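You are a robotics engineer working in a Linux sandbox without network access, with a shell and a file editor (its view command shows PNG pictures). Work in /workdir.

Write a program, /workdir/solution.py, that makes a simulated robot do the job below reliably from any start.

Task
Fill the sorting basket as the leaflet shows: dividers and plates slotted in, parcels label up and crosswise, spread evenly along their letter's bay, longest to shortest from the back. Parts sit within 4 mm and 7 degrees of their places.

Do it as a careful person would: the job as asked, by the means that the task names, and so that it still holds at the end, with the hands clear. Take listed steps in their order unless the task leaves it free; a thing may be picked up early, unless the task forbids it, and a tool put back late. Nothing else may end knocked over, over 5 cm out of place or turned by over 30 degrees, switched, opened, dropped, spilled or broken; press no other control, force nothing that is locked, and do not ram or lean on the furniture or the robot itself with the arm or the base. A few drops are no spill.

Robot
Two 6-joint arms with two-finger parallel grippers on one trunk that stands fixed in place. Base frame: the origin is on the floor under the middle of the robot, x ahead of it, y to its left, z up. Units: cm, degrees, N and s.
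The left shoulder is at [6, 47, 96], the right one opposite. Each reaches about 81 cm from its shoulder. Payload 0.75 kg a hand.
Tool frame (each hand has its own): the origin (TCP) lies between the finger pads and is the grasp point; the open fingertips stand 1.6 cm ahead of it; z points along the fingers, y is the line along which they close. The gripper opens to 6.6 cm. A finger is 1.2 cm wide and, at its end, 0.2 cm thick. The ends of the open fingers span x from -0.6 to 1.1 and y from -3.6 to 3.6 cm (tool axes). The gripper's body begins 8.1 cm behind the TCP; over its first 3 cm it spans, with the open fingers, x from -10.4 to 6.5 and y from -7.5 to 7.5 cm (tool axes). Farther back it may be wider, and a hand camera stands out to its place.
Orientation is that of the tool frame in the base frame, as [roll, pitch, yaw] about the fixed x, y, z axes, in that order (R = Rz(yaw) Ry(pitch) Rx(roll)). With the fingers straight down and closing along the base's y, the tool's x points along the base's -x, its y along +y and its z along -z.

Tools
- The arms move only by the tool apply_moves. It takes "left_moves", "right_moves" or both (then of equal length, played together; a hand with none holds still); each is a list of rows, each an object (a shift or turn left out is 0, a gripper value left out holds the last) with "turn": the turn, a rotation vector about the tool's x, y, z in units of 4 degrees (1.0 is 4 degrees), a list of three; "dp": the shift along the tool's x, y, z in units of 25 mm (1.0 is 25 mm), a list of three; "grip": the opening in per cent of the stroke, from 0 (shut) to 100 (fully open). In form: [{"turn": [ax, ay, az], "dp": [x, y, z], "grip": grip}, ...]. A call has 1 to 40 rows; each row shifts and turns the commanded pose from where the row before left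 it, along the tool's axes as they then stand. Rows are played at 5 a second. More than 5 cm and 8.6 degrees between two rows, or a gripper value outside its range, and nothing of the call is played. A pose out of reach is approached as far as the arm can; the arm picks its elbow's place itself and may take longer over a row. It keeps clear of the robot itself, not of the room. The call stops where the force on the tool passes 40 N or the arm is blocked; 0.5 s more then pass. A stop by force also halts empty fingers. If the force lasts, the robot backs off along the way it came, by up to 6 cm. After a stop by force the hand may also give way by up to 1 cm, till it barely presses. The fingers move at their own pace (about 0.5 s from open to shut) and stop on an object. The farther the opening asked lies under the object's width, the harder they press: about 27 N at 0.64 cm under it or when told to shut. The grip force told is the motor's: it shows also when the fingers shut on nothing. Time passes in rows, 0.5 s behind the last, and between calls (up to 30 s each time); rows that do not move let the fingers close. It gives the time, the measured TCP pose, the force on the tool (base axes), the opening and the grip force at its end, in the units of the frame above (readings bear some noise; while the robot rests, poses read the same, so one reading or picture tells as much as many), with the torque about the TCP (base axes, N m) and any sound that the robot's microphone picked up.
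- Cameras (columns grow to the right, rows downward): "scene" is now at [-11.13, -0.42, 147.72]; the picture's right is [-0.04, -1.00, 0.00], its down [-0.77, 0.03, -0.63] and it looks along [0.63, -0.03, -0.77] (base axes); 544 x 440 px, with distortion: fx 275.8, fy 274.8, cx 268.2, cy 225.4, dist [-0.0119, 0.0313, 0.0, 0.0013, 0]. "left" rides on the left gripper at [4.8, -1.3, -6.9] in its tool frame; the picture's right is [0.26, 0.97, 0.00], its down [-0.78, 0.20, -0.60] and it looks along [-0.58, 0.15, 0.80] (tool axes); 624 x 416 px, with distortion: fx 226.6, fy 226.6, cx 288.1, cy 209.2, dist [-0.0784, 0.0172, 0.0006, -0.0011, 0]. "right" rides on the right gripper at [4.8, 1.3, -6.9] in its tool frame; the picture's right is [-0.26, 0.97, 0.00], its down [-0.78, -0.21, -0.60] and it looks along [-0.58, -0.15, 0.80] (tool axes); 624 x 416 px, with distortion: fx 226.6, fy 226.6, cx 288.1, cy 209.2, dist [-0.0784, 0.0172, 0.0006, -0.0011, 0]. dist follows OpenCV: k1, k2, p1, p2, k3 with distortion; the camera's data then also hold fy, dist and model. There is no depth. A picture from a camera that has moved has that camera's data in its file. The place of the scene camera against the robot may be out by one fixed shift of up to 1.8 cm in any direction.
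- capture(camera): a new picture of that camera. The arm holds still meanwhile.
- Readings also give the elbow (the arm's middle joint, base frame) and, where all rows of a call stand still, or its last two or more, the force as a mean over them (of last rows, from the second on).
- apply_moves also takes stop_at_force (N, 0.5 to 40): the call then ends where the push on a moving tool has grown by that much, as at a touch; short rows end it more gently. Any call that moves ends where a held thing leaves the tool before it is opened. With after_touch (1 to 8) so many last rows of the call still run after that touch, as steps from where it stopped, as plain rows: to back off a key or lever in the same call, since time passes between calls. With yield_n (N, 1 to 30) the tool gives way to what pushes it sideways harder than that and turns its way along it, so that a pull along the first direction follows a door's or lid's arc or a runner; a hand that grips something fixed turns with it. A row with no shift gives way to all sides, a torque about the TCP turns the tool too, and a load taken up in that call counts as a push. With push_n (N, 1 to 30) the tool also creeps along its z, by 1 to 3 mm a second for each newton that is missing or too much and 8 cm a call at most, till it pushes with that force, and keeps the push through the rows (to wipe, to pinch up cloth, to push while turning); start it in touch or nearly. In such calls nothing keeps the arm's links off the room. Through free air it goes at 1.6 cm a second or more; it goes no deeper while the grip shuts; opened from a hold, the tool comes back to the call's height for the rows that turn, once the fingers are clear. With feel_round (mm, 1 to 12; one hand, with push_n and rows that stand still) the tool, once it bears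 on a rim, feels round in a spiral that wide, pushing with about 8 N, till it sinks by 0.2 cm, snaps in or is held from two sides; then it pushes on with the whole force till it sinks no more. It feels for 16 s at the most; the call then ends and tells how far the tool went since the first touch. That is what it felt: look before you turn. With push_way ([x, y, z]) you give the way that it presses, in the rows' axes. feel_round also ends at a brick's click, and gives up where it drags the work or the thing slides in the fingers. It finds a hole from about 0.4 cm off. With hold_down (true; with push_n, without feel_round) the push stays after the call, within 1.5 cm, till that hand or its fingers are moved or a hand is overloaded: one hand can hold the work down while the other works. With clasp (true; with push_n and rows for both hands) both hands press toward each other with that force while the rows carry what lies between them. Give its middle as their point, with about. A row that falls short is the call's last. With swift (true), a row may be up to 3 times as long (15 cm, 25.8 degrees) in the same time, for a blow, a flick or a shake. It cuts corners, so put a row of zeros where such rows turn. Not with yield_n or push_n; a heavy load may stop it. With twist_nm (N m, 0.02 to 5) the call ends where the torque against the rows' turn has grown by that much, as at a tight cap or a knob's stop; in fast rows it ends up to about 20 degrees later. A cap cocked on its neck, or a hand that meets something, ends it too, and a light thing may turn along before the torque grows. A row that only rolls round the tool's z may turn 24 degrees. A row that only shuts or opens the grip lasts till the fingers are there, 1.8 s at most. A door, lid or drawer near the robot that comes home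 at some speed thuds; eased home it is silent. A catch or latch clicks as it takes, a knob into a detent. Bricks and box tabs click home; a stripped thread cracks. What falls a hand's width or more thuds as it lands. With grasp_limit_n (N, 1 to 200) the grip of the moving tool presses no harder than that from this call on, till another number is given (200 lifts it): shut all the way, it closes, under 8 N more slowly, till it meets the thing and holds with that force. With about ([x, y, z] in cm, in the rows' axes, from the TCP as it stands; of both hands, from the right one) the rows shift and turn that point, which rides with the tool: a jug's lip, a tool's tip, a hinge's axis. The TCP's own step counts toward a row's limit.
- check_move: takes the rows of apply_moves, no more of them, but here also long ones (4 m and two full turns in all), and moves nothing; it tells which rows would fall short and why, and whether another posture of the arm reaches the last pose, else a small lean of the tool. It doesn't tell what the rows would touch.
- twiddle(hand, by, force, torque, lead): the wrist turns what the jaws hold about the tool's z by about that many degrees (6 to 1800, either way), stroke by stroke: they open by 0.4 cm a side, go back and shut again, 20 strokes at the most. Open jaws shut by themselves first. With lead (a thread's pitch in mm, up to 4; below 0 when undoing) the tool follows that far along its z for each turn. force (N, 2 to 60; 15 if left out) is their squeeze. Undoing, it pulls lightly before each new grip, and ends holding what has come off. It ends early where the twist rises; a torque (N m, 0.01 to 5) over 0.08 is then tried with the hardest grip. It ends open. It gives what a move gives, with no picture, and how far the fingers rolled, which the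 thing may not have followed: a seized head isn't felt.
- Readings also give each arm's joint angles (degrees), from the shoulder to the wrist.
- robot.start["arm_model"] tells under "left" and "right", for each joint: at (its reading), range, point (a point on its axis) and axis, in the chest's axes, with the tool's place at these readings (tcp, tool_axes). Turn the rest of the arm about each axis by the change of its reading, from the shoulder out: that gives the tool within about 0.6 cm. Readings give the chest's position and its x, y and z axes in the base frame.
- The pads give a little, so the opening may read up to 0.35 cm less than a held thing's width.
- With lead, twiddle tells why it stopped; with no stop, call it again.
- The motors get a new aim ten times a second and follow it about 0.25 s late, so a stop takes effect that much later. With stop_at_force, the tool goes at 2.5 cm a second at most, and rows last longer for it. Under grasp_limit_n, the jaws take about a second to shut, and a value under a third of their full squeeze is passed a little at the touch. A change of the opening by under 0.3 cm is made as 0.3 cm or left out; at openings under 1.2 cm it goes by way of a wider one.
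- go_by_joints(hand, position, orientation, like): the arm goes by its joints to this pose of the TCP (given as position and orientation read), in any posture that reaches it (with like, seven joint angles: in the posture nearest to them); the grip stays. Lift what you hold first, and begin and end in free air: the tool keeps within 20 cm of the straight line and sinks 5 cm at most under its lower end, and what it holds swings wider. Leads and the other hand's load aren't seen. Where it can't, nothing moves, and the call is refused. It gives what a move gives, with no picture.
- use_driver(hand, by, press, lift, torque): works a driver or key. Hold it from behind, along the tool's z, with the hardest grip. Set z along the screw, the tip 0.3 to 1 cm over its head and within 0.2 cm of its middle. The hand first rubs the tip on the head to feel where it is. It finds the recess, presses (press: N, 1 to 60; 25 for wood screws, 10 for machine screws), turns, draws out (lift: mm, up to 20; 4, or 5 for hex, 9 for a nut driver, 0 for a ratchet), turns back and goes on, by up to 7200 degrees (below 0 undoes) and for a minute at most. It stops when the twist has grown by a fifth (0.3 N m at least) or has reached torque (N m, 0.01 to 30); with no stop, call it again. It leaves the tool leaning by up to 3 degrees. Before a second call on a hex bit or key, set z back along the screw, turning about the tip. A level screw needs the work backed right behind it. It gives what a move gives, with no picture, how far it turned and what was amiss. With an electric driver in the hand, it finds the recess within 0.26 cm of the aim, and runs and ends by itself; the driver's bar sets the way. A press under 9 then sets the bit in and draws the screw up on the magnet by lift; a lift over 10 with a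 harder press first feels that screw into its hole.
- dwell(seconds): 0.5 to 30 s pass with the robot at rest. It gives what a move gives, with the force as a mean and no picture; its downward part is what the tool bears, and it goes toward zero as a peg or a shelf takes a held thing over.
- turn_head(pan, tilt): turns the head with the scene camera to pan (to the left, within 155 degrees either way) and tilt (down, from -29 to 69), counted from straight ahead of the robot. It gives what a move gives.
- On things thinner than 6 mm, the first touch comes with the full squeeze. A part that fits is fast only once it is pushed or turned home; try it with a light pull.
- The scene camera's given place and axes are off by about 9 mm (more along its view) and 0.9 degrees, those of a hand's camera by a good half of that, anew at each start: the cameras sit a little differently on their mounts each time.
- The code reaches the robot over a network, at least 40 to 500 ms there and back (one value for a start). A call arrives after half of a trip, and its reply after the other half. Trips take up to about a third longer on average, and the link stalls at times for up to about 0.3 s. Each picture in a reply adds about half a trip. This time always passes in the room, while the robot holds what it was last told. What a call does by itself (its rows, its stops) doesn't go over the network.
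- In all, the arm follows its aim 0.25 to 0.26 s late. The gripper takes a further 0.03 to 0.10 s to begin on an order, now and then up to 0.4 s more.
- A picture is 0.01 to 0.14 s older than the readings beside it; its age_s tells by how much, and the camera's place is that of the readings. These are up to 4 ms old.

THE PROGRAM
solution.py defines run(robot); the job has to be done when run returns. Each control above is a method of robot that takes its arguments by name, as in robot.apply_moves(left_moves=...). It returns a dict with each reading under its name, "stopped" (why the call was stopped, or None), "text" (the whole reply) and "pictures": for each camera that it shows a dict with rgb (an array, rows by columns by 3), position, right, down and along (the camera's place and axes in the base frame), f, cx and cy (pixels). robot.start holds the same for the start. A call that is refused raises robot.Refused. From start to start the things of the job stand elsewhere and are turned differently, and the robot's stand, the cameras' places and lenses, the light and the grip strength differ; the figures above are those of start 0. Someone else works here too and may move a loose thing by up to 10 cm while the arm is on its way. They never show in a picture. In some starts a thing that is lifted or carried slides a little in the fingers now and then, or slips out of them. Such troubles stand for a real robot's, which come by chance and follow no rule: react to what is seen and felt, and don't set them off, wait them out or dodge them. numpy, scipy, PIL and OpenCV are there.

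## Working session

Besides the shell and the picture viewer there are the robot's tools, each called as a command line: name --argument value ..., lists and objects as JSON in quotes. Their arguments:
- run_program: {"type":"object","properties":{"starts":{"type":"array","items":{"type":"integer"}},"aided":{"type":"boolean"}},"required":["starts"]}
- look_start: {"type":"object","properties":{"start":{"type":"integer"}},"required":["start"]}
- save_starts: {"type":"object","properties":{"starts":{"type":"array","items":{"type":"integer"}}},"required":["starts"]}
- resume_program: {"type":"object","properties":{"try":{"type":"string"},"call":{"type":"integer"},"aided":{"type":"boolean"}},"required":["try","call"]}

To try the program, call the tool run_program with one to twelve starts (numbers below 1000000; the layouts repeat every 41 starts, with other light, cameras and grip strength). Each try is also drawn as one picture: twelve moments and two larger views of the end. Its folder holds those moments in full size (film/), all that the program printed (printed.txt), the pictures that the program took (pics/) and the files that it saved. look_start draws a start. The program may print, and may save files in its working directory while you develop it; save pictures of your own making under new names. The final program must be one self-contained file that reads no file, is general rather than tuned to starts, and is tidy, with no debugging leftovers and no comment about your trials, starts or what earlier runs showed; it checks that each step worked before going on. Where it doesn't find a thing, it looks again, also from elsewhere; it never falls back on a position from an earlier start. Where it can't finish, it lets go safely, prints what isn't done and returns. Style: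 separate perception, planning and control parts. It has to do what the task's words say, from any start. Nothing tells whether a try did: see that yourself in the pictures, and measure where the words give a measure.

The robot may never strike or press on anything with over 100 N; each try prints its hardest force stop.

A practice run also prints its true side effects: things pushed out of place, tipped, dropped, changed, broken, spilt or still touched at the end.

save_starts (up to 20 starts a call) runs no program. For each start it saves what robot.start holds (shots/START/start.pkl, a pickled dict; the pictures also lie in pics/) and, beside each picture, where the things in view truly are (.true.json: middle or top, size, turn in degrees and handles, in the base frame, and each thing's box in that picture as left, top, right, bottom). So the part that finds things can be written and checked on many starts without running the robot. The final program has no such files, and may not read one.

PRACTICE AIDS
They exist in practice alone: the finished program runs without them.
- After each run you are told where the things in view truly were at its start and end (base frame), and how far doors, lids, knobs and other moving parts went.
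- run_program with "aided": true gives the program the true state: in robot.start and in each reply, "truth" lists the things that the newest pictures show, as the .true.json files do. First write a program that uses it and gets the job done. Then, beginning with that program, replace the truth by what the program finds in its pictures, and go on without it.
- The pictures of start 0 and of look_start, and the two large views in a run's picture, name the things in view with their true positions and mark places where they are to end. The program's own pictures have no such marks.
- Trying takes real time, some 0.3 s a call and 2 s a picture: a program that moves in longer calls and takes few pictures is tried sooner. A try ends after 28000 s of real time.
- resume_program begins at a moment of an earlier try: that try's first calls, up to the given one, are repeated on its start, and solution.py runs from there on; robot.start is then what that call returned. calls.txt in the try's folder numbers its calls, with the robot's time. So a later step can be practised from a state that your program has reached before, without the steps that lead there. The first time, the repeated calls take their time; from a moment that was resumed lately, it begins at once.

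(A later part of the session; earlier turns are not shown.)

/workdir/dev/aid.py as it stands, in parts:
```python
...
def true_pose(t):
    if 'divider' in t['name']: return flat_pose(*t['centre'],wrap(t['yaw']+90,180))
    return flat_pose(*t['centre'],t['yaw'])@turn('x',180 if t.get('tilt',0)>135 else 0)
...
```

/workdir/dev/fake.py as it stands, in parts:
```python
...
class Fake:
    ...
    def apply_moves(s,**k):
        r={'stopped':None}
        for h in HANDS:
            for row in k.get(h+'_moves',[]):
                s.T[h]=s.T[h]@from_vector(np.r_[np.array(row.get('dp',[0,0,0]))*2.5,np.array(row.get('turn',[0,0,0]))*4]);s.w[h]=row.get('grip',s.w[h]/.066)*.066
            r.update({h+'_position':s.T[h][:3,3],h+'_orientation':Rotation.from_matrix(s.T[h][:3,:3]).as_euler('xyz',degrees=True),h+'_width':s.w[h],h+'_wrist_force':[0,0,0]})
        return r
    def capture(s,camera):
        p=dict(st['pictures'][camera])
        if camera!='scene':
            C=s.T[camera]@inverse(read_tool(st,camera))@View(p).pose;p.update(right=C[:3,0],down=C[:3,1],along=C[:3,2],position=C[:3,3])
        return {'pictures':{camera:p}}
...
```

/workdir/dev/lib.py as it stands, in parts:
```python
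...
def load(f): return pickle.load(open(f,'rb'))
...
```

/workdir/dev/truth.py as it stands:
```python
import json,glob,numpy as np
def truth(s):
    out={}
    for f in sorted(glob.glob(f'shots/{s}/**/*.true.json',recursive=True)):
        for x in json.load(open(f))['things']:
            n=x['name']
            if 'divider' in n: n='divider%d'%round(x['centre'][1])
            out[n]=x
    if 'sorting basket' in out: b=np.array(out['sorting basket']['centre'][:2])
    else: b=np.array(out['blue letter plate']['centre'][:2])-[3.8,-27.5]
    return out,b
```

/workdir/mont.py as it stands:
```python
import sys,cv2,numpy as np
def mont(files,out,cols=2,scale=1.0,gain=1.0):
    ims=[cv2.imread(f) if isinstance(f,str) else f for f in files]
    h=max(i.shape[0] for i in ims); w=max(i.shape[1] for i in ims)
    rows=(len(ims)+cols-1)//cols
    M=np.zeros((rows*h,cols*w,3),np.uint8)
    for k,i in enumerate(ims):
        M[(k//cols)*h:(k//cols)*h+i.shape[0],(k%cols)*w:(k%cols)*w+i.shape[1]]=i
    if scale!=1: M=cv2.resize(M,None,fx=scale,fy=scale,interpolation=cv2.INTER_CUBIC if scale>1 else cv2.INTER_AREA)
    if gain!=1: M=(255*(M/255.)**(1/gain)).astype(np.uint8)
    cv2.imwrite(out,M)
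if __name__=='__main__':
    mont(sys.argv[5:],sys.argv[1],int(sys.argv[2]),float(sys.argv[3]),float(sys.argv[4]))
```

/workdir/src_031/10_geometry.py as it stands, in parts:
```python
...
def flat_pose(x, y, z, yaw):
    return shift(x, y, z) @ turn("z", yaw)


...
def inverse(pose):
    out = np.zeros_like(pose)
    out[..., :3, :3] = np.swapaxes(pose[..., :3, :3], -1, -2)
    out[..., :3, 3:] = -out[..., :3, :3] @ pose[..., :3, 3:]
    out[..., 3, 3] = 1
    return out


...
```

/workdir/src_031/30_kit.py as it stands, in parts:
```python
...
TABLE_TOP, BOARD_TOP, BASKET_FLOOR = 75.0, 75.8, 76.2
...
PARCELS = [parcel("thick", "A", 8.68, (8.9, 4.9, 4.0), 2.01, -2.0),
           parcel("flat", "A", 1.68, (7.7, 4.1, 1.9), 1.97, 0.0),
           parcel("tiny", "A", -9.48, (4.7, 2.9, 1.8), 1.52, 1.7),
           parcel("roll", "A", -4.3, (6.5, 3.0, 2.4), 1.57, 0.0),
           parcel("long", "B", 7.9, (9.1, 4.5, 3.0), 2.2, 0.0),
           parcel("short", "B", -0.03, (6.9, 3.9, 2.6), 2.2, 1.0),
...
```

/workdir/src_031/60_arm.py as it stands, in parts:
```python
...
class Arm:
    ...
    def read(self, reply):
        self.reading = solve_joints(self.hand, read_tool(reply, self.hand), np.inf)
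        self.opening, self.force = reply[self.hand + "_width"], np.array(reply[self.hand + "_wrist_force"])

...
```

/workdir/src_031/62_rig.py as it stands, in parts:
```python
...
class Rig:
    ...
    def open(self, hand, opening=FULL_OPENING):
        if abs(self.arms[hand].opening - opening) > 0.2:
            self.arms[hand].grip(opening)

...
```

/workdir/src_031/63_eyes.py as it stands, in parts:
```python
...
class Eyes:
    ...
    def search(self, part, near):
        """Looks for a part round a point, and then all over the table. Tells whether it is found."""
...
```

View /workdir/tmp/m.png

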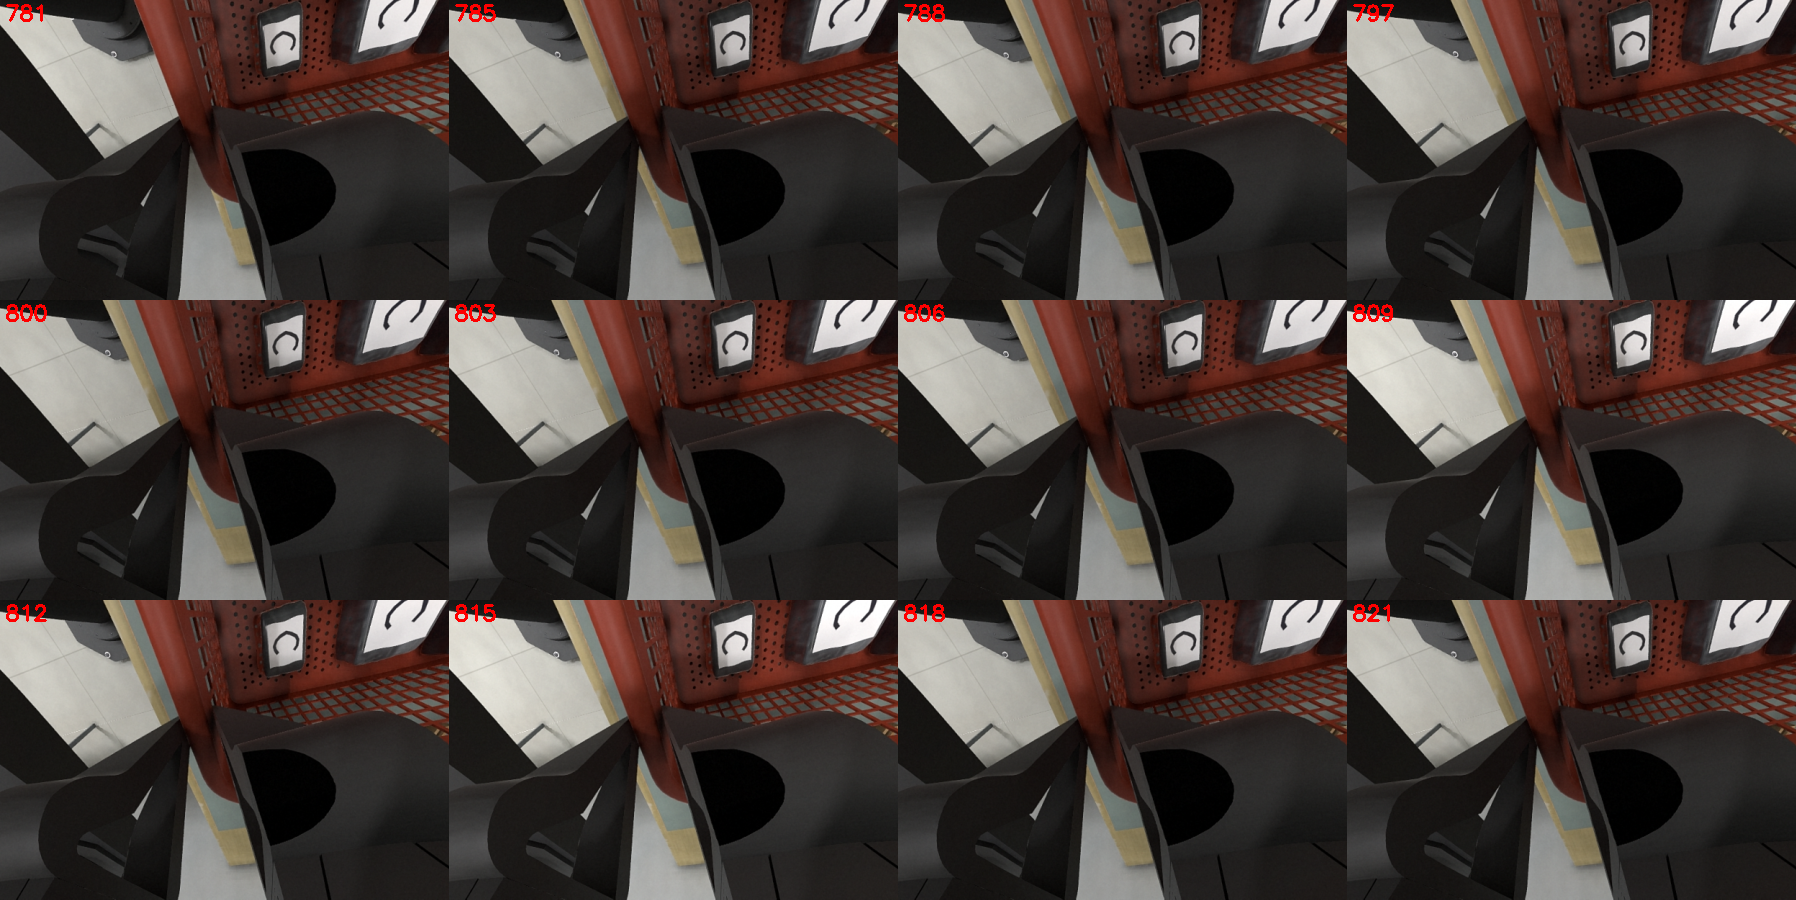

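```bash
cd /workdir && cat dev/lib.py | head -60; cat > tmp/sl.py <<'E'
exec(open('/workdir/dev/lib.py').read())
import glob,re,os
for d in sorted(glob.glob('runs/0[23]*_start*')):
    if not os.path.exists(d+'/log.txt'): continue
    L=open(d+'/log.txt').read().split('\n')
    idx=[i for i,l in enumerate(L) if l.startswith('slide to [0. 0.]')]
    for i in idx:
        v0=int(re.search(r' v(\d+)',L[i]).group(1))
        both=[]
        j=i+1
        while j<len(L) and not L[j].startswith(('review','slide','end')):
            if 'both' in L[j]: both.append(L[j])
            j+=1
        if j>=len(L): continue
        v1=int(re.search(r' v(\d+)',L[j]).group(1))
        def rel(rng):
            out={}
            for n in rng:
                f=d+'/v%03d.pkl'%n
                if not os.path.exists(f): continue
                r=pickle.load(open(f,'rb'));now={t['name']:t for t in r['truth'] or []}
                if 'sorting basket' not in now: continue
                b=now['sorting basket'];B=flat_pose(*b['centre'][:2],BASKET_FLOOR,b['yaw']+90)
                for p in PARCELS:
                    if p.name in now: out[p.name[:5]]=(inverse(B)@true_pose(now[p.name])-p.place)[:2,3]
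            return out
        a=rel(range(v0-12,v0));b=rel(range(v1-1,v1+8))
        sh={k:b[k]-a[k] for k in a if k in b}
        leads=[eval(re.search(r'lead (\[\[.*?\]\])',l).group(1)) for l in both]
        print(d[5:],len(both),'minlead %.1f'%min(min(x[0][0],x[1][0]) for x in leads) if leads else '',' '.join('%s %.1f,%.1f'%(k,*v) for k,v in sh.items() if abs(v).max()>.15))
E
python3 tmp/sl.py
```

```text
import glob,pickle,sys,time
sys.path.insert(0,'/workdir');sys.path.insert(0,'/workdir/dev')
exec(compile(''.join(open(f).read() for f in sorted(glob.glob('/workdir/src/*.py'))),'/workdir/tmp/all.py','exec'))
open('/workdir/tmp/all.py','w').write(''.join(open(f).read() for f in sorted(glob.glob('/workdir/src/*.py'))))
np.set_printoptions(precision=2,suppress=True,linewidth=220)
from mont import mont
from truth import truth
def load(f): return pickle.load(open(f,'rb'))
exec(open('/workdir/dev/aid.py').read())
def views_of(d,tag=None):
    out=[]
    for f in sorted(glob.glob(d+'/v*.pkl')):
        r=load(f);r['n']=int(f[-7:-4])
        if tag is None or r['tag'].startswith(tag): out.append(r)
    return out
def cal_of(r):
    C=Calibration.__new__(Calibration);C.sightings=[];C.baskets=[];C.fingers={}
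    C.models={h:ArmModel(h,r['told_mount'][h],e if e.ndim==2 else np.array([e[:6],0*e[:6],0*e[:6],e[6:]])) for h,e in r['errors'].items()}
    return C
def view_of(r,C=None):
    if r['cam']=='scene': return View(r['pic'])
    return (C or cal_of(r)).correct(View(r['pic'],r['cam'],r['opening'][r['cam']]))
def recal(d):
    """new-style calibration for an old run"""
    A=views_of(d);V=[r for r in A if r['tag']=='cal' and r['cam']!='scene'];last=A[len(V)+1];C=cal_of(last);C.new_basket_place(last['home'])
    for r in V:
        s=sight_floor(view_of(r,C),last['home'],1.5)
        if s and s.lead>4: C.sightings.append((s,0))
    B=C._fit()
    for h in 2*HANDS: B=C.add_fingers(h)
    return C,B
def crop_overlay(v,shapes,centre,half=70,z=4,gain=1.4,lines=()):
    c=np.round(v.project(np.array([centre],float))[0]).astype(int)
    M=np.array([[z,0,(half-c[0])*z],[0,z,(half-c[1])*z]],float)
    im=cv2.warpAffine(v.rgb[...,::-1].copy(),M,(2*half*z,2*half*z),flags=cv2.INTER_CUBIC);im=(255*(im/255.)**(1/gain)).astype(np.uint8)
    for pts,col in shapes:
        p=v.project(outline_samples(v,pts,120)[0])@M[:,:2].T+M[:,2];cv2.polylines(im,[np.round(p).astype(np.int32)],True,col,1,cv2.LINE_AA)
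    for pts,col in lines:
        for p in v.project(pts)@M[:,:2].T+M[:,2]: cv2.circle(im,tuple(np.round(p).astype(int)),1,col,-1)
    return im
PART={p.name:p for p in PARTS}
def held_of(r):
    for h in HANDS:
        if r['held'][h]: n,g,w=r['held'][h];return h,PART[n],r['tools'][h]@inverse(g)
def state(r):
    """view and world as they were at a saved picture"""
    v=view_of(r);w=World(r['home']);w.basket=r['basket'];w.poses={PART[n]:q for n,q in r['poses'].items()};w.stands=r['stands']
    if r['cam']!='scene': v.board_tint=r['tints'].get(r['cam'])
    return v,w
def rec(d,n): return load('/workdir/runs/%s/v%03d.pkl'%(d,n))
def overlay(v,w,gain=1.3,extra=()):
    im=(255*(v.rgb[...,::-1]/255.)**(1/gain)).astype(np.uint8).copy()
    for p,q in list(w.poses.items())+list(extra):
        if (apply(inverse(v.pose),apply(q,shape_of(p)))[:,2]>1).all():
            cv2.polylines(im,[np.round(v.project(outline_samples(v,apply(q,shape_of(p)),120)[0])).astype(np.int32)],True,(0,255,255),1,cv2.LINE_AA)
    return im
def tile(ims,cols,out='/workdir/tmp/m.png',scale=1):
    h=max(i.shape[0] for i in ims);w=max(i.shape[1] for i in ims)
    ims=[np.pad(i,((0,h-i.shape[0]),(0,w-i.shape[1]),(0,0))) for i in ims]+[np.zeros((h,w,3),np.uint8)]*(-len(ims)%cols)
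    cv2.imwrite(out,cv2.resize(np.vstack([np.hstack(ims[i:i+cols]) for i in range(0,len(ims),cols)]),None,fx=scale,fy=scale,interpolation=cv2.INTER_AREA))
024_start13 14 minlead -1.1 thick -0.0,-0.2
024_start13 1 minlead -0.3 tiny  -0.2,0.0
024_start16 7 minlead 0.4 flat  -12.8,4.0
024_start3 6 minlead 0.0 flat  -0.2,0.0 tiny  -0.1,-0.2 roll  -0.2,0.0 wide  0.2,0.1
024_start9 14 minlead -1.4 wide  -0.2,0.0 stubb -0.2,0.0
025_start1 4 minlead 0.7 
025_start11 10 minlead -0.2 squar 0.2,0.1 stubb 0.2,-0.0
025_start14 5 minlead 0.2 thick 0.1,0.3 flat  0.0,0.2 tiny  -0.2,-0.0 long  0.3,0.2 short 0.2,0.1 wide  0.5,0.3 squar 0.4,0.1 stubb 0.4,0.0
025_start14 7 minlead 0.1 stubb 0.2,-0.1
025_start5 14 minlead -0.8 
025_start8 14 minlead -0.5 
028_start45 5 minlead 0.2 tiny  -12.9,-1.0
028_start48 13 minlead -0.6 squar 0.2,-0.0 stubb 0.2,-0.1
028_start51 5 minlead -0.5 
028_start63 5 minlead 0.1 
028_start70 7 minlead 0.2 thick 0.2,0.0 flat  0.2,0.1 tiny  0.2,0.1
029_start79 5 minlead 0.3 thick -0.2,0.3 long  -0.0,0.2 wide  0.2,0.2 tiny  -0.2,-0.1
029_start82 5 minlead 0.2 
029_start86 6 minlead -0.1 
029_start92 6 minlead 0.1 
030_start113 14 minlead -0.9 wide  0.3,0.1 squar 0.2,0.0 stubb 0.2,-0.1
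030_start113 14 minlead -0.8 flat  -0.0,0.2 roll  -0.0,0.2 long  -0.0,0.2 wide  0.0,0.2
030_start120 5 minlead 0.5 
030_start127 5 minlead 0.1 tiny  -0.1,-0.2
030_start133 5 minlead 0.1 
030_start57 7 minlead 0.2 
030_start72 14 minlead -1.1 tiny  0.0,0.2 wide  -0.2,0.0 stubb -0.2,0.1
030_start72 4 minlead -0.9 
032_start60 6 minlead 0.2 wide  0.2,0.0 squar 0.2,0.0
032_start64 14 minlead -1.6 
032_start65 5 minlead 0.4 
032_start66 14 minlead -1.2 
032_start69 13 minlead -0.7 thick 0.2,-0.0 tiny  0.1,0.2 roll  0.2,0.1
032_start80 9 minlead 0.0 tiny  -0.2,-0.1
```

```bash
cd /workdir; cat > dev/xlib.py <<'E'
import numpy as np
from scipy.spatial.transform import Rotation as Ro
np.set_printoptions(precision=2,suppress=True,linewidth=200)
class X:
    def __init__(s,robot):
        s.r=robot;s.last=robot.dwell(seconds=0.5);s.R={h:Ro.from_euler('xyz',s.last[h+'_orientation'],degrees=True).as_matrix() for h in('left','right')};s.old=None
    def move(s,steps):
        steps=np.array(steps,float)
        for i in range(0,len(steps),40):
            s.last=s.r.apply_moves(**{h+'_moves':[{'dp':(s.R[h].T@d/2.5).tolist()} for d in steps[i:i+40]] for h in s.R})
            if s.last['stopped']: print('STOP',s.last['stopped'])
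    def go(s,d,per=.5):
        n=int(np.ceil(np.linalg.norm(d)/per));s.move([np.array(d)/n]*n)
    def show(s,tag):
        T={t['name']:t for t in s.r.capture(camera='scene')['truth']}
        b=T['sorting basket'];c=np.array(b['centre']);a=np.radians(b['yaw']+90);M=np.array([[np.cos(a),np.sin(a)],[-np.sin(a),np.cos(a)]])
        now={k[:5]:M@(np.array(t['centre'])-c)[:2] for k,t in T.items() if 'parcel' in k}
        old=s.old or {}
        z={k[:5]:t['centre'][2] for k,t in T.items() if k[:5] in('long ','slim ')}
        print(tag,c,b['yaw'],z,'F',np.array(s.last['left_wrist_force'])+s.last['right_wrist_force'],'|',len(now),' '.join('%s %.1f,%.1f'%(k,*(v-old.get(k,0))) for k,v in now.items() if abs(v-old.get(k,0)).max()>.15))
        s.old={**old,**now}
E
cat > dev/x1.py <<'E'
def run(robot):
    x=X(robot);x.show('start')
    for k in range(2):
        x.go([10,0,0]);x.show('push')
        x.go([-10,0,0]);x.show('pull')
    x.go([10,0,0]);x.show('push')
    for k in range(14):
        x.go([-.17,0,0]);x.show('creep back')
E
cat dev/xlib.py dev/x1.py > solution.py
```

```text
(no output)
```

resume_program --try "031_start80" --call 722 --aided true

```text
start 80: the program ran to its end; ended at 1530 s after 40 calls; force stops 0; side effects: rb basket is still touched; picture: runs/033_start80/film.png
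truly, at the start (base frame, cm): basket divider middle [50.0, -50.0, 79.7], turned -90.0 degrees; basket divider middle [50.0, -55.2, 79.7], turned -90.0 degrees; blue letter plate middle [55.0, -41.5, 78.5], turned -90.0 degrees; green letter plate middle [64.0, -41.5, 78.5], turned -90.0 degrees; yellow letter plate middle [59.5, -41.5, 78.5], turned -90.0 degrees; thick parcel middle [52.0, 24.1, 77.8], turned -24.0 degrees; flat parcel middle [45.5, -42.0, 76.7], turned -98.0 degrees; roll parcel middle [36.5, 12.5, 77.0], turned -78.0 degrees; tiny parcel middle [61.5, 16.8, 76.7], turned -49.0 degrees; long parcel middle [36.5, 23.5, 77.3], turned -95.0 degrees; short parcel middle [51.6, 12.1, 77.1], turned -87.0 degrees; slim parcel middle [43.5, 21.0, 76.8], turned 96.0 degrees; wide parcel middle [36.5, -42.0, 77.1], turned -83.0 degrees; square parcel middle [45.3, 13.5, 77.4], turned -94.0 degrees; stubby parcel middle [63.2, 24.0, 77.2], turned -75.0 degrees; sorting basket middle [51.2, -14.0, 82.2], turned -90.0 degrees
truly, at the end (base frame, cm): basket divider middle [49.3, -6.5, 80.1], turned -90.0 degrees; basket divider middle [49.3, -17.7, 80.1], turned -90.0 degrees; blue letter plate middle [64.3, -0.9, 89.8], turned -90.0 degrees; green letter plate middle [64.2, -12.1, 89.8], turned -90.0 degrees; yellow letter plate middle [64.2, -23.3, 89.8], turned -90.0 degrees; thick parcel middle [59.2, -1.0, 78.2], turned -91.0 degrees; flat parcel middle [52.0, -0.9, 77.1], turned -92.0 degrees; roll parcel middle [45.5, -0.7, 77.4], turned -90.0 degrees; tiny parcel middle [40.1, -0.7, 77.1], turned -92.0 degrees; long parcel middle [58.3, -12.3, 77.7], turned -92.0 degrees; short parcel middle [49.9, -12.0, 77.5], turned -91.0 degrees; slim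 parcel middle [41.6, -12.1, 77.2], turned -90.0 degrees; wide parcel middle [58.2, -23.4, 77.5], turned -90.0 degrees; square parcel middle [49.8, -23.2, 77.8], turned -90.0 degrees; stubby parcel middle [41.4, -23.3, 77.6], turned -90.0 degrees; sorting basket middle [49.1, -12.0, 82.2], turned -90.0 degrees
truly, parts that move: right drawer of the table slides from 0 (shut) to 310 (open) mm: 0 at the start, 0 to 0 on the way, 0 at the end; left drawer of the table slides from 0 (shut) to 310 (open) mm: 0 at the start, 0 to 0 on the way, 0 at the end
start [ 40.7 -12.   82.2] -90.0 {'long ': 77.7, 'slim ': 77.2} F [ 0.8 -1.3  1. ] | 10 thick 8.6,11.2 flat  1.5,11.2 roll  -4.5,11.3 tiny  -9.6,11.3 long  7.8,0.0 short -0.2,0.0 slim  -8.1,-0.2 wide  7.9,-11.2 squar -0.2,-11.2 stubb -8.1,-11.3
push [ 50.4 -12.   82.4] -90.0 {'long ': 77.8, 'slim ': 77.6} F [-11.8   5.6   0.5] | 10 
pull [ 41.4 -12.1  82.2] -91.0 {'long ': 77.7, 'slim ': 77.2} F [ 8.8 -1.7 -3.2] | 10 thick 0.5,-0.0 flat  0.5,0.0 roll  0.3,-0.1 tiny  0.1,-0.2 long  0.6,0.0 short 0.5,0.0 slim  0.3,-0.1 wide  0.7,-0.1 squar 0.6,0.0 stubb 0.3,-0.1
push [ 50.5 -12.   82.4] -90.0 {'long ': 77.8, 'slim ': 77.5} F [-10.7   4.4  -0.2] | 10 tiny  0.1,0.2 wide  -0.3,-0.0 squar -0.2,-0.0 stubb -0.2,0.1
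pull [ 41.4 -12.1  82.2] -91.0 {'long ': 77.7, 'slim ': 77.2} F [ 8.6 -2.6 -1.9] | 10 thick 0.4,0.1 flat  0.4,0.0 roll  0.2,-0.1 long  0.7,0.1 short 0.6,0.0 slim  0.3,-0.1 wide  0.8,0.1 squar 0.6,0.0 stubb 0.5,-0.0
push [ 50.4 -12.   82.4] -90.0 {'long ': 77.8, 'slim ': 77.5} F [-12.2   4.    0.6] | 10 thick 0.1,-0.2 wide  -0.2,-0.1 squar -0.2,-0.0 stubb -0.2,0.0
creep back [ 50.5 -12.   82.4] -90.0 {'long ': 77.8, 'slim ': 77.5} F [-8.5  3.1  0.3] | 10 
creep back [ 50.5 -12.1  82.4] -90.0 {'long ': 77.8, 'slim ': 77.5} F [ 0.8 -3.4  1.4] | 10 squar 0.2,-0.0
creep back [ 50.5 -12.1  82.4] -90.0 {'long ': 77.7, 'slim ': 77.4} F [ 4.5 -3.3 -0.8] | 10 
creep back [ 50.5 -12.1  82.3] -90.0 {'long ': 77.7, 'slim ': 77.4} F [ 6.2 -4.1 -1.5] | 10 
creep back [ 50.4 -12.   82.3] -90.0 {'long ': 77.7, 'slim ': 77.3} F [ 8.4 -3.8 -1.3] | 10 
creep back [ 50.2 -12.   82.2] -90.0 {'long ': 77.7, 'slim ': 77.2} F [10.9 -2.3 -2.6] | 10 
creep back [ 50.1 -12.   82.2] -90.0 {'long ': 77.7, 'slim ': 77.2} F [ 8.2 -3.3 -0.8] | 10 
creep back [ 50.  -12.   82.2] -90.0 {'long ': 77.7, 'slim ': 77.2} F [13.7 -4.6 -0.7] | 10 
creep back [ 49.8 -12.   82.2] -90.0 {'long ': 77.7, 'slim ': 77.2} F [12.3 -4.  -1.6] | 10 
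creep back [ 49.7 -12.   82.2] -90.0 {'long ': 77.7, 'slim ': 77.2} F [ 9.8  0.9 -0.7] | 10 
creep back [ 49.5 -12.   82.2] -90.0 {'long ': 77.7, 'slim ': 77.2} F [10.1 -3.2 -0.8] | 10 
creep back [ 49.3 -12.   82.2] -90.0 {'long ': 77.7, 'slim ': 77.2} F [11.  -2.1  0. ] | 10 squar 0.2,-0.1
creep back [ 49.2 -12.   82.2] -90.0 {'long ': 77.7, 'slim ': 77.2} F [11.4 -4.2  0.4] | 10 
creep back [ 49.1 -12.   82.2] -90.0 {'long ': 77.7, 'slim ': 77.2} F [11.3 -2.4 -2.4] | 10
```

```bash
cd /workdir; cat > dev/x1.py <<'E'
def run(robot):
    x=X(robot);x.show('start')
    x.go([10,0,0]);x.show('push')
    for lift,per in ((.6,.5),(1.2,.5),(1.8,.5),(0,.2),(1.2,.25)):
        if lift: x.go([0,0,lift],.3)
        x.show('lift %s per %s'%(lift,per))
        x.go([-10,0,0],per);x.show('  pull')
        x.go([10,0,0],per);x.show('  push')
        if lift: x.go([0,0,-lift],.3)
E
cat dev/xlib.py dev/x1.py > solution.py
```

```text
(no output)
```

resume_program --try "031_start80" --call 722 --aided true

```text
start 80: the program ran to its end; ended at 1576 s after 39 calls; force stops 0; side effects: rb basket is still touched; picture: runs/034_start80/film.png
truly, at the start (base frame, cm): basket divider middle [50.0, -50.0, 79.7], turned -90.0 degrees; basket divider middle [50.0, -55.2, 79.7], turned -90.0 degrees; blue letter plate middle [55.0, -41.5, 78.5], turned -90.0 degrees; green letter plate middle [64.0, -41.5, 78.5], turned -90.0 degrees; yellow letter plate middle [59.5, -41.5, 78.5], turned -90.0 degrees; thick parcel middle [52.0, 24.1, 77.8], turned -24.0 degrees; flat parcel middle [45.5, -42.0, 76.7], turned -98.0 degrees; roll parcel middle [36.5, 12.5, 77.0], turned -78.0 degrees; tiny parcel middle [61.5, 16.8, 76.7], turned -49.0 degrees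; long parcel middle [36.5, 23.5, 77.3], turned -95.0 degrees; short parcel middle [51.6, 12.1, 77.1], turned -87.0 degrees; slim parcel middle [43.5, 21.0, 76.8], turned 96.0 degrees; wide parcel middle [36.5, -42.0, 77.1], turned -83.0 degrees; square parcel middle [45.3, 13.5, 77.4], turned -94.0 degrees; stubby parcel middle [63.2, 24.0, 77.2], turned -75.0 degrees; sorting basket middle [51.2, -14.0, 82.2], turned -90.0 degrees
truly, at the end (base frame, cm): basket divider middle [47.6, -6.4, 80.1], turned -89.0 degrees; basket divider middle [47.8, -17.6, 80.1], turned -89.0 degrees; blue letter plate middle [62.4, -0.6, 89.8], turned -89.0 degrees; green letter plate middle [62.6, -11.8, 89.9], turned -89.0 degrees; yellow letter plate middle [62.7, -22.9, 89.8], turned -89.0 degrees; thick parcel middle [57.5, -1.2, 78.2], turned -89.0 degrees; flat parcel middle [53.0, -1.7, 77.1], turned -89.0 degrees; roll parcel middle [49.4, -1.2, 77.4], turned -89.0 degrees; tiny parcel middle [43.1, -0.7, 77.1], turned -94.0 degrees; long parcel middle [57.9, -12.3, 77.7], turned -89.0 degrees; short parcel middle [53.7, -12.7, 77.5], turned -89.0 degrees; slim parcel middle [44.7, -12.1, 77.2], turned -91.0 degrees; wide parcel middle [57.7, -23.5, 77.5], turned -89.0 degrees; square parcel middle [52.5, -23.5, 77.8], turned -89.0 degrees; stubby parcel middle [45.1, -23.2, 77.6], turned -88.0 degrees; sorting basket middle [47.5, -12.0, 82.2], turned -89.0 degrees
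 {'long ': 77.9, 'slim ': 77.8} F [-5.   4.9 -3. ] | 10 
  pull [ 41.3 -12.1  82.3] -91.0 {'long ': 77.7, 'slim ': 77.4} F [ 8.1 -3.2 -3.8] | 10 thick 1.5,-0.2 flat  3.4,-0.3 roll  1.7,-0.0 tiny  0.9,-0.1 long  2.6,-0.2 short 2.7,-0.2 slim  1.2,-0.1 wide  2.3,-0.3 squar 2.6,-0.3 stubb 1.4,-0.0
  push [ 50.3 -12.   82.5] -90.0 {'long ': 77.8, 'slim ': 77.7} F [-12.1   5.7  -0.3] | 10 flat  0.3,0.1 roll  0.2,0.0 short 0.3,0.1 wide  -0.2,0.2 squar 0.4,0.2 stubb 0.3,0.1
lift 1.2 per 0.5 [ 50.6 -12.1  82.7] -90.0 {'long ': 77.8, 'slim ': 77.9} F [-1.7  4.1 -6.2] | 10 
  pull [ 41.1 -12.2  82.6] -91.0 {'long ': 77.8, 'slim ': 77.8} F [ 4.9 -3.5 -2.8] | 10 flat  0.2,-0.0 roll  0.2,-0.0 short 0.2,0.1 slim  0.2,-0.0 squar 0.3,-0.0 stubb 0.2,-0.1
  push [ 50.3 -12.   82.8] -90.0 {'long ': 77.8, 'slim ': 78.1} F [-13.7   4.5  -0.2] | 10 wide  -0.2,-0.1 squar -0.2,-0.1 stubb -0.2,0.1
lift 1.8 per 0.5 [ 50.5 -12.   82.8] -90.0 {'long ': 77.8, 'slim ': 78.1} F [ 0.   4.1 -6.9] | 10 squar 0.3,0.0 stubb 0.2,0.0
  pull [ 41.1 -12.2  82.7] -91.0 {'long ': 77.8, 'slim ': 78.0} F [ 6.7 -2.3 -3.6] | 10 thick 0.0,-0.2 roll  2.0,-0.1 tiny  1.0,-0.0 short 2.3,-0.2 slim  1.1,0.0 squar 1.5,-0.2 stubb 1.0,-0.1
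  push [ 50.2 -12.   82.9] -90.0 {'long ': 77.8, 'slim ': 78.3} F [-11.1   4.2  -2. ] | 10 long  -0.0,-0.2 wide  -0.1,-0.2
lift 0 per 0.2 [ 50.9 -12.   82.3] -90.0 {'long ': 77.7, 'slim ': 77.4} F [-6.1 -2.2  5.2] | 10 flat  0.2,0.0 roll  0.3,0.0 tiny  0.2,0.0 long  0.2,0.1 short 0.3,-0.1 slim  0.3,0.0 wide  0.2,0.0 squar 0.2,0.0 stubb 0.3,0.0
  pull [ 42.  -12.2  82.2] -91.0 {'long ': 77.7, 'slim ': 77.2} F [13.9 -2.1  6.8] | 10 thick 0.0,0.2 flat  -0.1,-0.2 roll  1.5,-0.2 tiny  1.3,-0.0 long  0.1,0.2 short 0.5,0.2 slim  1.1,0.0 wide  0.2,0.6 squar 0.2,0.5 stubb 1.7,0.2
  push [ 50.3 -12.   82.2] -90.0 {'long ': 77.7, 'slim ': 77.2} F [-16.6   3.9   6.1] | 10 roll  0.3,-0.1 short -0.0,-0.2 wide  0.0,-0.3 squar -0.1,-0.2
lift 1.2 per 0.25 [ 50.5 -12.   82.5] -90.0 {'long ': 77.8, 'slim ': 77.5} F [-4.2  5.  -5. ] | 10 
  pull [ 41.2 -12.3  82.4] -91.0 {'long ': 77.7, 'slim ': 77.5} F [ 8.9 -1.8 -3. ] | 10 flat  -0.1,-0.2 roll  0.3,-0.1 tiny  1.2,0.0 short 0.0,-0.3 slim  1.1,-0.1 stubb 0.7,-0.1
STOP stopped in row 31 (left hand): the held thing left the tool; the commanded pose is now the measured one
  push [ 47.5 -12.   82.5] -89.0 {'long ': 77.7, 'slim ': 77.6} F [-3.5  3.2 -0.8] | 10 flat  0.1,-0.2 tiny  0.3,-0.0 short -0.0,-0.2 slim  0.3,0.0 squar -0.0,-0.3 stubb 0.2,-0.0
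```

```bash
cd /workdir && cat > dev/x1.py <<'E'
def run(robot):
    x=X(robot);x.show('start')
    x.go([10,0,0]);x.show('push')
    def grip(g,**k): x.last=robot.apply_moves(left_moves=[{'grip':g}],right_moves=[{'grip':g}],**k)
    ex=np.array([1.,0,0])
    x.move([-ex*v for v in (.5,1,2,3,2,1,.5)]);x.show('fast pull')
    x.go([10,0,0]);x.show('  push')
    grip(36);x.show('open')
    x.go([-10.5,0,0]);x.show('hook pull')
    x.go([.5,0,0]);grip(0)
    x.go([10,0,0]);x.show('  push')
    x.move([-ex*v for v in (.5,0,0)*20]);x.show('stop and go pull')
    x.go([10,0,0]);x.show('  push')
    x.go([-10,0,0],1.25);x.show('1.25 pull')
    x.go([10,0,0]);x.show('  push')
E
cat dev/xlib.py dev/x1.py > solution.py
```

```text
(no output)
```

resume_program --try "031_start80" --call 722 --aided true

```text
start 80: the program ran to its end; ended at 1539 s after 25 calls; force stops 0; side effects: rb basket is still touched; picture: runs/035_start80/film.png
truly, at the start (base frame, cm): basket divider middle [50.0, -50.0, 79.7], turned -90.0 degrees; basket divider middle [50.0, -55.2, 79.7], turned -90.0 degrees; blue letter plate middle [55.0, -41.5, 78.5], turned -90.0 degrees; green letter plate middle [64.0, -41.5, 78.5], turned -90.0 degrees; yellow letter plate middle [59.5, -41.5, 78.5], turned -90.0 degrees; thick parcel middle [52.0, 24.1, 77.8], turned -24.0 degrees; flat parcel middle [45.5, -42.0, 76.7], turned -98.0 degrees; roll parcel middle [36.5, 12.5, 77.0], turned -78.0 degrees; tiny parcel middle [61.5, 16.8, 76.7], turned -49.0 degrees; long parcel middle [36.5, 23.5, 77.3], turned -95.0 degrees; short parcel middle [51.6, 12.1, 77.1], turned -87.0 degrees; slim parcel middle [43.5, 21.0, 76.8], turned 96.0 degrees; wide parcel middle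 [36.5, -42.0, 77.1], turned -83.0 degrees; square parcel middle [45.3, 13.5, 77.4], turned -94.0 degrees; stubby parcel middle [63.2, 24.0, 77.2], turned -75.0 degrees; sorting basket middle [51.2, -14.0, 82.2], turned -90.0 degrees
truly, at the end (base frame, cm): basket divider middle [50.9, -6.9, 80.1], turned -90.0 degrees; basket divider middle [50.8, -18.1, 80.1], turned -90.0 degrees; blue letter plate middle [65.7, -1.4, 89.8], turned -90.0 degrees; green letter plate middle [65.7, -12.5, 89.8], turned -90.0 degrees; yellow letter plate middle [65.7, -23.7, 89.8], turned -90.0 degrees; thick parcel middle [60.8, -1.9, 78.2], turned -90.0 degrees; flat parcel middle [56.2, -1.7, 77.2], turned -91.0 degrees; roll parcel middle [49.3, -1.2, 77.4], turned -94.0 degrees; tiny parcel middle [43.1, -0.9, 77.1], turned -95.0 degrees; long parcel middle [61.0, -12.8, 77.7], turned -90.0 degrees; short parcel middle [54.3, -12.5, 77.5], turned -90.0 degrees; slim parcel middle [44.4, -12.6, 77.2], turned -90.0 degrees; wide parcel middle [60.6, -23.6, 77.5], turned -90.0 degrees; square parcel middle [54.5, -23.6, 77.8], turned -89.0 degrees; stubby parcel middle [45.3, -23.9, 77.6], turned -86.0 degrees; sorting basket middle [50.6, -12.5, 82.2], turned -90.0 degrees
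start [ 40.7 -12.   82.2] -90.0 {'long ': 77.7, 'slim ': 77.2} F [ 0.8 -1.3  1. ] | 10 thick 8.6,11.2 flat  1.5,11.2 roll  -4.5,11.3 tiny  -9.6,11.3 long  7.8,0.0 short -0.2,0.0 slim  -8.1,-0.2 wide  7.9,-11.2 squar -0.2,-11.2 stubb -8.1,-11.3
push [ 50.2 -12.1  82.5] -90.0 {'long ': 77.8, 'slim ': 77.8} F [-12.1   5.    0.5] | 10 
fast pull [ 41.3 -12.6  82.3] -91.0 {'long ': 77.7, 'slim ': 77.4} F [ 8.4 -2.   1.9] | 10 thick 1.4,-0.5 flat  1.4,-0.1 roll  1.0,0.1 tiny  0.6,0.1 long  1.1,-0.4 short 1.2,-0.1 slim  0.6,0.2 wide  0.9,-0.5 squar 0.9,-0.2 stubb 0.7,0.2
  push [ 50.1 -12.2  82.5] -89.0 {'long ': 77.8, 'slim ': 77.7} F [-12.1   2.8   0.5] | 10 thick 0.3,-0.1 flat  0.4,-0.1 roll  0.3,-0.1 tiny  0.2,0.0 long  0.6,-0.1 short 0.3,-0.1 slim  0.2,-0.0 wide  0.6,-0.1 squar 0.3,-0.0 stubb 0.3,-0.0
open [ 50.  -12.2  82.2] -89.0 {'long ': 77.7, 'slim ': 77.2} F [-5.8  4.4  0.5] | 10 
hook pull [ 42.1 -12.6  82.2] -92.0 {'long ': 77.7, 'slim ': 77.2} F [11.4 -2.6  5.4] | 10 thick -0.2,0.0 flat  0.7,0.1 roll  0.4,0.1 long  0.8,0.4 short 0.9,0.1 slim  0.3,-0.1 wide  0.6,0.5 squar 1.1,0.1 stubb 0.5,-0.3
  push [ 50.6 -12.3  82.2] -90.0 {'long ': 77.7, 'slim ': 77.2} F [-12.8   4.    5. ] | 10 flat  0.2,-0.0 roll  0.2,0.1 tiny  0.3,0.1 long  -0.2,-0.1 wide  -0.3,-0.0
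stop and go pull [ 42.2 -12.6  82.2] -91.0 {'long ': 77.7, 'slim ': 77.2} F [14.7 -3.2  6.5] | 10 thick 0.2,-0.0 flat  1.5,-0.2 roll  1.3,-0.0 tiny  0.9,0.1 long  0.3,0.1 short 1.4,0.2 slim  0.7,0.2 wide  0.3,0.4 squar 1.6,0.4 stubb 1.1,0.2
  push [ 50.6 -12.4  82.2] -90.0 {'long ': 77.7, 'slim ': 77.2} F [-14.7   3.1   5.5] | 10 
1.25 pull [ 42.1 -12.6  82.2] -91.0 {'long ': 77.7, 'slim ': 77.2} F [14.9 -3.6  6.4] | 10 
  push [ 50.6 -12.5  82.2] -90.0 {'long ': 77.7, 'slim ': 77.2} F [-12.1   4.2   3.2] | 10
```

```bash
cd /workdir && cat >> dev/xlib.py <<'E'
    def brief(s,tag):
        T={t['name']:t for t in s.r.capture(camera='scene')['truth']}
        b=T['sorting basket'];c=np.array(b['centre']);a=np.radians(b['yaw']+90);M=np.array([[np.cos(a),np.sin(a)],[-np.sin(a),np.cos(a)]])
        now=np.array([M@(np.array(t['centre'])-c)[:2] for k,t in sorted(T.items()) if 'parcel' in k])
        z=[T[k+' parcel']['centre'][2]-q for k,q in (('long',77.7),('slim',77.2))]
        if s.old is not None:
            d=now-s.old;print(tag,'x %.1f z %.1f %.1f'%(c[0],*z),'Fx,z',(np.array(s.last['left_wrist_force'])+s.last['right_wrist_force'])[[0,2]].round(),'shift %.2f max %.1f'%(d[:,0].mean(),np.linalg.norm(d,axis=1).max()))
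        s.old=now
def trial(robot,modes):
    x=X(robot);x.brief('')
    z=0
    for dz,per in modes:
        if dz!=z: x.go([0,0,dz-z],.3);z=dz
        x.go([10,0,0],per);x.brief('push %s %s'%(dz,per))
        x.go([-10,0,0],per);x.brief('  PULL %s %s'%(dz,per))
E
cat > dev/x1.py <<'E'
def run(robot): trial(robot,[(-.6,1.25),(-.6,1.25),(0,1.25),(0,1.25),(-1.2,1.25),(-1.2,1.25),(-.6,.85),(-.6,2),(-1.2,.5),(-1.2,.5)])
E
cat dev/xlib.py dev/x1.py > solution.py
```

```text
(no output)
```

resume_program --try "031_start80" --call 722 --aided true

```text
start 80: the program ran to its end; ended at 1554 s after 47 calls; force stops 1, the hardest at 40 N; side effects: rb basket is still touched; picture: runs/036_start80/film.png
truly, at the start (base frame, cm): basket divider middle [50.0, -50.0, 79.7], turned -90.0 degrees; basket divider middle [50.0, -55.2, 79.7], turned -90.0 degrees; blue letter plate middle [55.0, -41.5, 78.5], turned -90.0 degrees; green letter plate middle [64.0, -41.5, 78.5], turned -90.0 degrees; yellow letter plate middle [59.5, -41.5, 78.5], turned -90.0 degrees; thick parcel middle [52.0, 24.1, 77.8], turned -24.0 degrees; flat parcel middle [45.5, -42.0, 76.7], turned -98.0 degrees; roll parcel middle [36.5, 12.5, 77.0], turned -78.0 degrees; tiny parcel middle [61.5, 16.8, 76.7], turned -49.0 degrees; long parcel middle [36.5, 23.5, 77.3], turned -95.0 degrees; short parcel middle [51.6, 12.1, 77.1], turned -87.0 degrees; slim parcel middle [43.5, 21.0, 76.8], turned 96.0 degrees; wide parcel middle [36.5, -42.0, 77.1], turned -83.0 degrees; square parcel middle [45.3, 13.5, 77.4], turned -94.0 degrees; stubby parcel middle [63.2, 24.0, 77.2], turned -75.0 degrees; sorting basket middle [51.2, -14.0, 82.2], turned -90.0 degrees
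truly, at the end (base frame, cm): basket divider middle [32.7, -7.1, 80.1], turned -92.0 degrees; basket divider middle [32.3, -18.2, 80.1], turned -92.0 degrees; blue letter plate middle [47.8, -2.0, 89.8], turned -92.0 degrees; green letter plate middle [47.4, -13.2, 89.8], turned -92.0 degrees; yellow letter plate middle [47.0, -24.4, 89.8], turned -92.0 degrees; thick parcel middle [42.9, -2.3, 78.2], turned -92.0 degrees; flat parcel middle [37.2, -1.9, 77.1], turned -95.0 degrees; roll parcel middle [30.3, -1.4, 77.4], turned -94.0 degrees; tiny parcel middle [24.2, -1.0, 77.1], turned -95.0 degrees; long parcel middle [42.7, -13.4, 77.7], turned -92.0 degrees; short parcel middle [34.6, -12.8, 77.5], turned -94.0 degrees; slim parcel middle [25.2, -12.5, 77.2], turned -92.0 degrees; wide parcel middle [41.9, -24.3, 77.5], turned -92.0 degrees; square parcel middle [34.0, -23.9, 77.8], turned -92.0 degrees; stubby parcel middle [24.8, -23.6, 77.6], turned -91.0 degrees; sorting basket middle [32.3, -12.6, 82.2], turned -92.0 degrees
push -0.6 1.25 x 50.3 z 0.0 0.0 Fx,z [-15.  13.] shift 0.09 max 0.2
  PULL -0.6 1.25 x 42.0 z 0.0 0.0 Fx,z [12.  5.] shift 0.05 max 0.2
push -0.6 1.25 x 50.5 z 0.0 0.0 Fx,z [-15.   8.] shift 0.00 max 0.3
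  PULL -0.6 1.25 x 41.9 z 0.0 0.0 Fx,z [13.  5.] shift 0.08 max 0.2
push 0 1.25 x 50.4 z 0.1 0.4 Fx,z [-12.   1.] shift 0.13 max 0.2
  PULL 0 1.25 x 41.3 z 0.0 0.0 Fx,z [ 6. -4.] shift 0.62 max 1.0
push 0 1.25 x 50.5 z 0.1 0.3 Fx,z [-11.  -0.] shift -0.10 max 0.3
  PULL 0 1.25 x 41.4 z 0.0 0.0 Fx,z [ 8. -3.] shift 0.21 max 0.4
push -1.2 1.25 x 50.0 z 0.0 0.0 Fx,z [-24.  21.] shift -0.03 max 0.2
  PULL -1.2 1.25 x 42.3 z 0.0 0.0 Fx,z [16. 12.] shift 0.06 max 0.2
push -1.2 1.25 x 50.0 z 0.0 0.0 Fx,z [-20.  20.] shift 0.02 max 0.2
  PULL -1.2 1.25 x 42.4 z 0.0 0.0 Fx,z [16. 11.] shift -0.05 max 0.1
push -0.6 0.85 x 50.3 z 0.0 0.1 Fx,z [-13.   2.] shift 0.06 max 0.1
  PULL -0.6 0.85 x 41.5 z 0.0 0.0 Fx,z [7. 1.] shift 0.15 max 0.2
push -0.6 2 x 50.3 z 0.0 0.2 Fx,z [-12.   0.] shift 0.02 max 0.1
  PULL -0.6 2 x 41.4 z 0.0 0.0 Fx,z [10.  0.] shift 0.07 max 0.1
STOP stopped in row 7 (right hand): the force on the tool passed its limit at 40 N (the readings are from after the stop); the commanded pose is now the measured one
push -1.2 0.5 x 42.1 z 0.0 0.0 Fx,z [10.  3.] shift 0.06 max 0.1
  PULL -1.2 0.5 x 32.2 z 0.0 0.0 Fx,z [ 5. -2.] shift 0.33 max 0.9
push -1.2 0.5 x 41.0 z 0.0 0.0 Fx,z [-11.   3.] shift -0.01 max 0.2
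  PULL -1.2 0.5 x 32.3 z 0.0 0.0 Fx,z [8. 1.] shift 0.18 max 0.5
```

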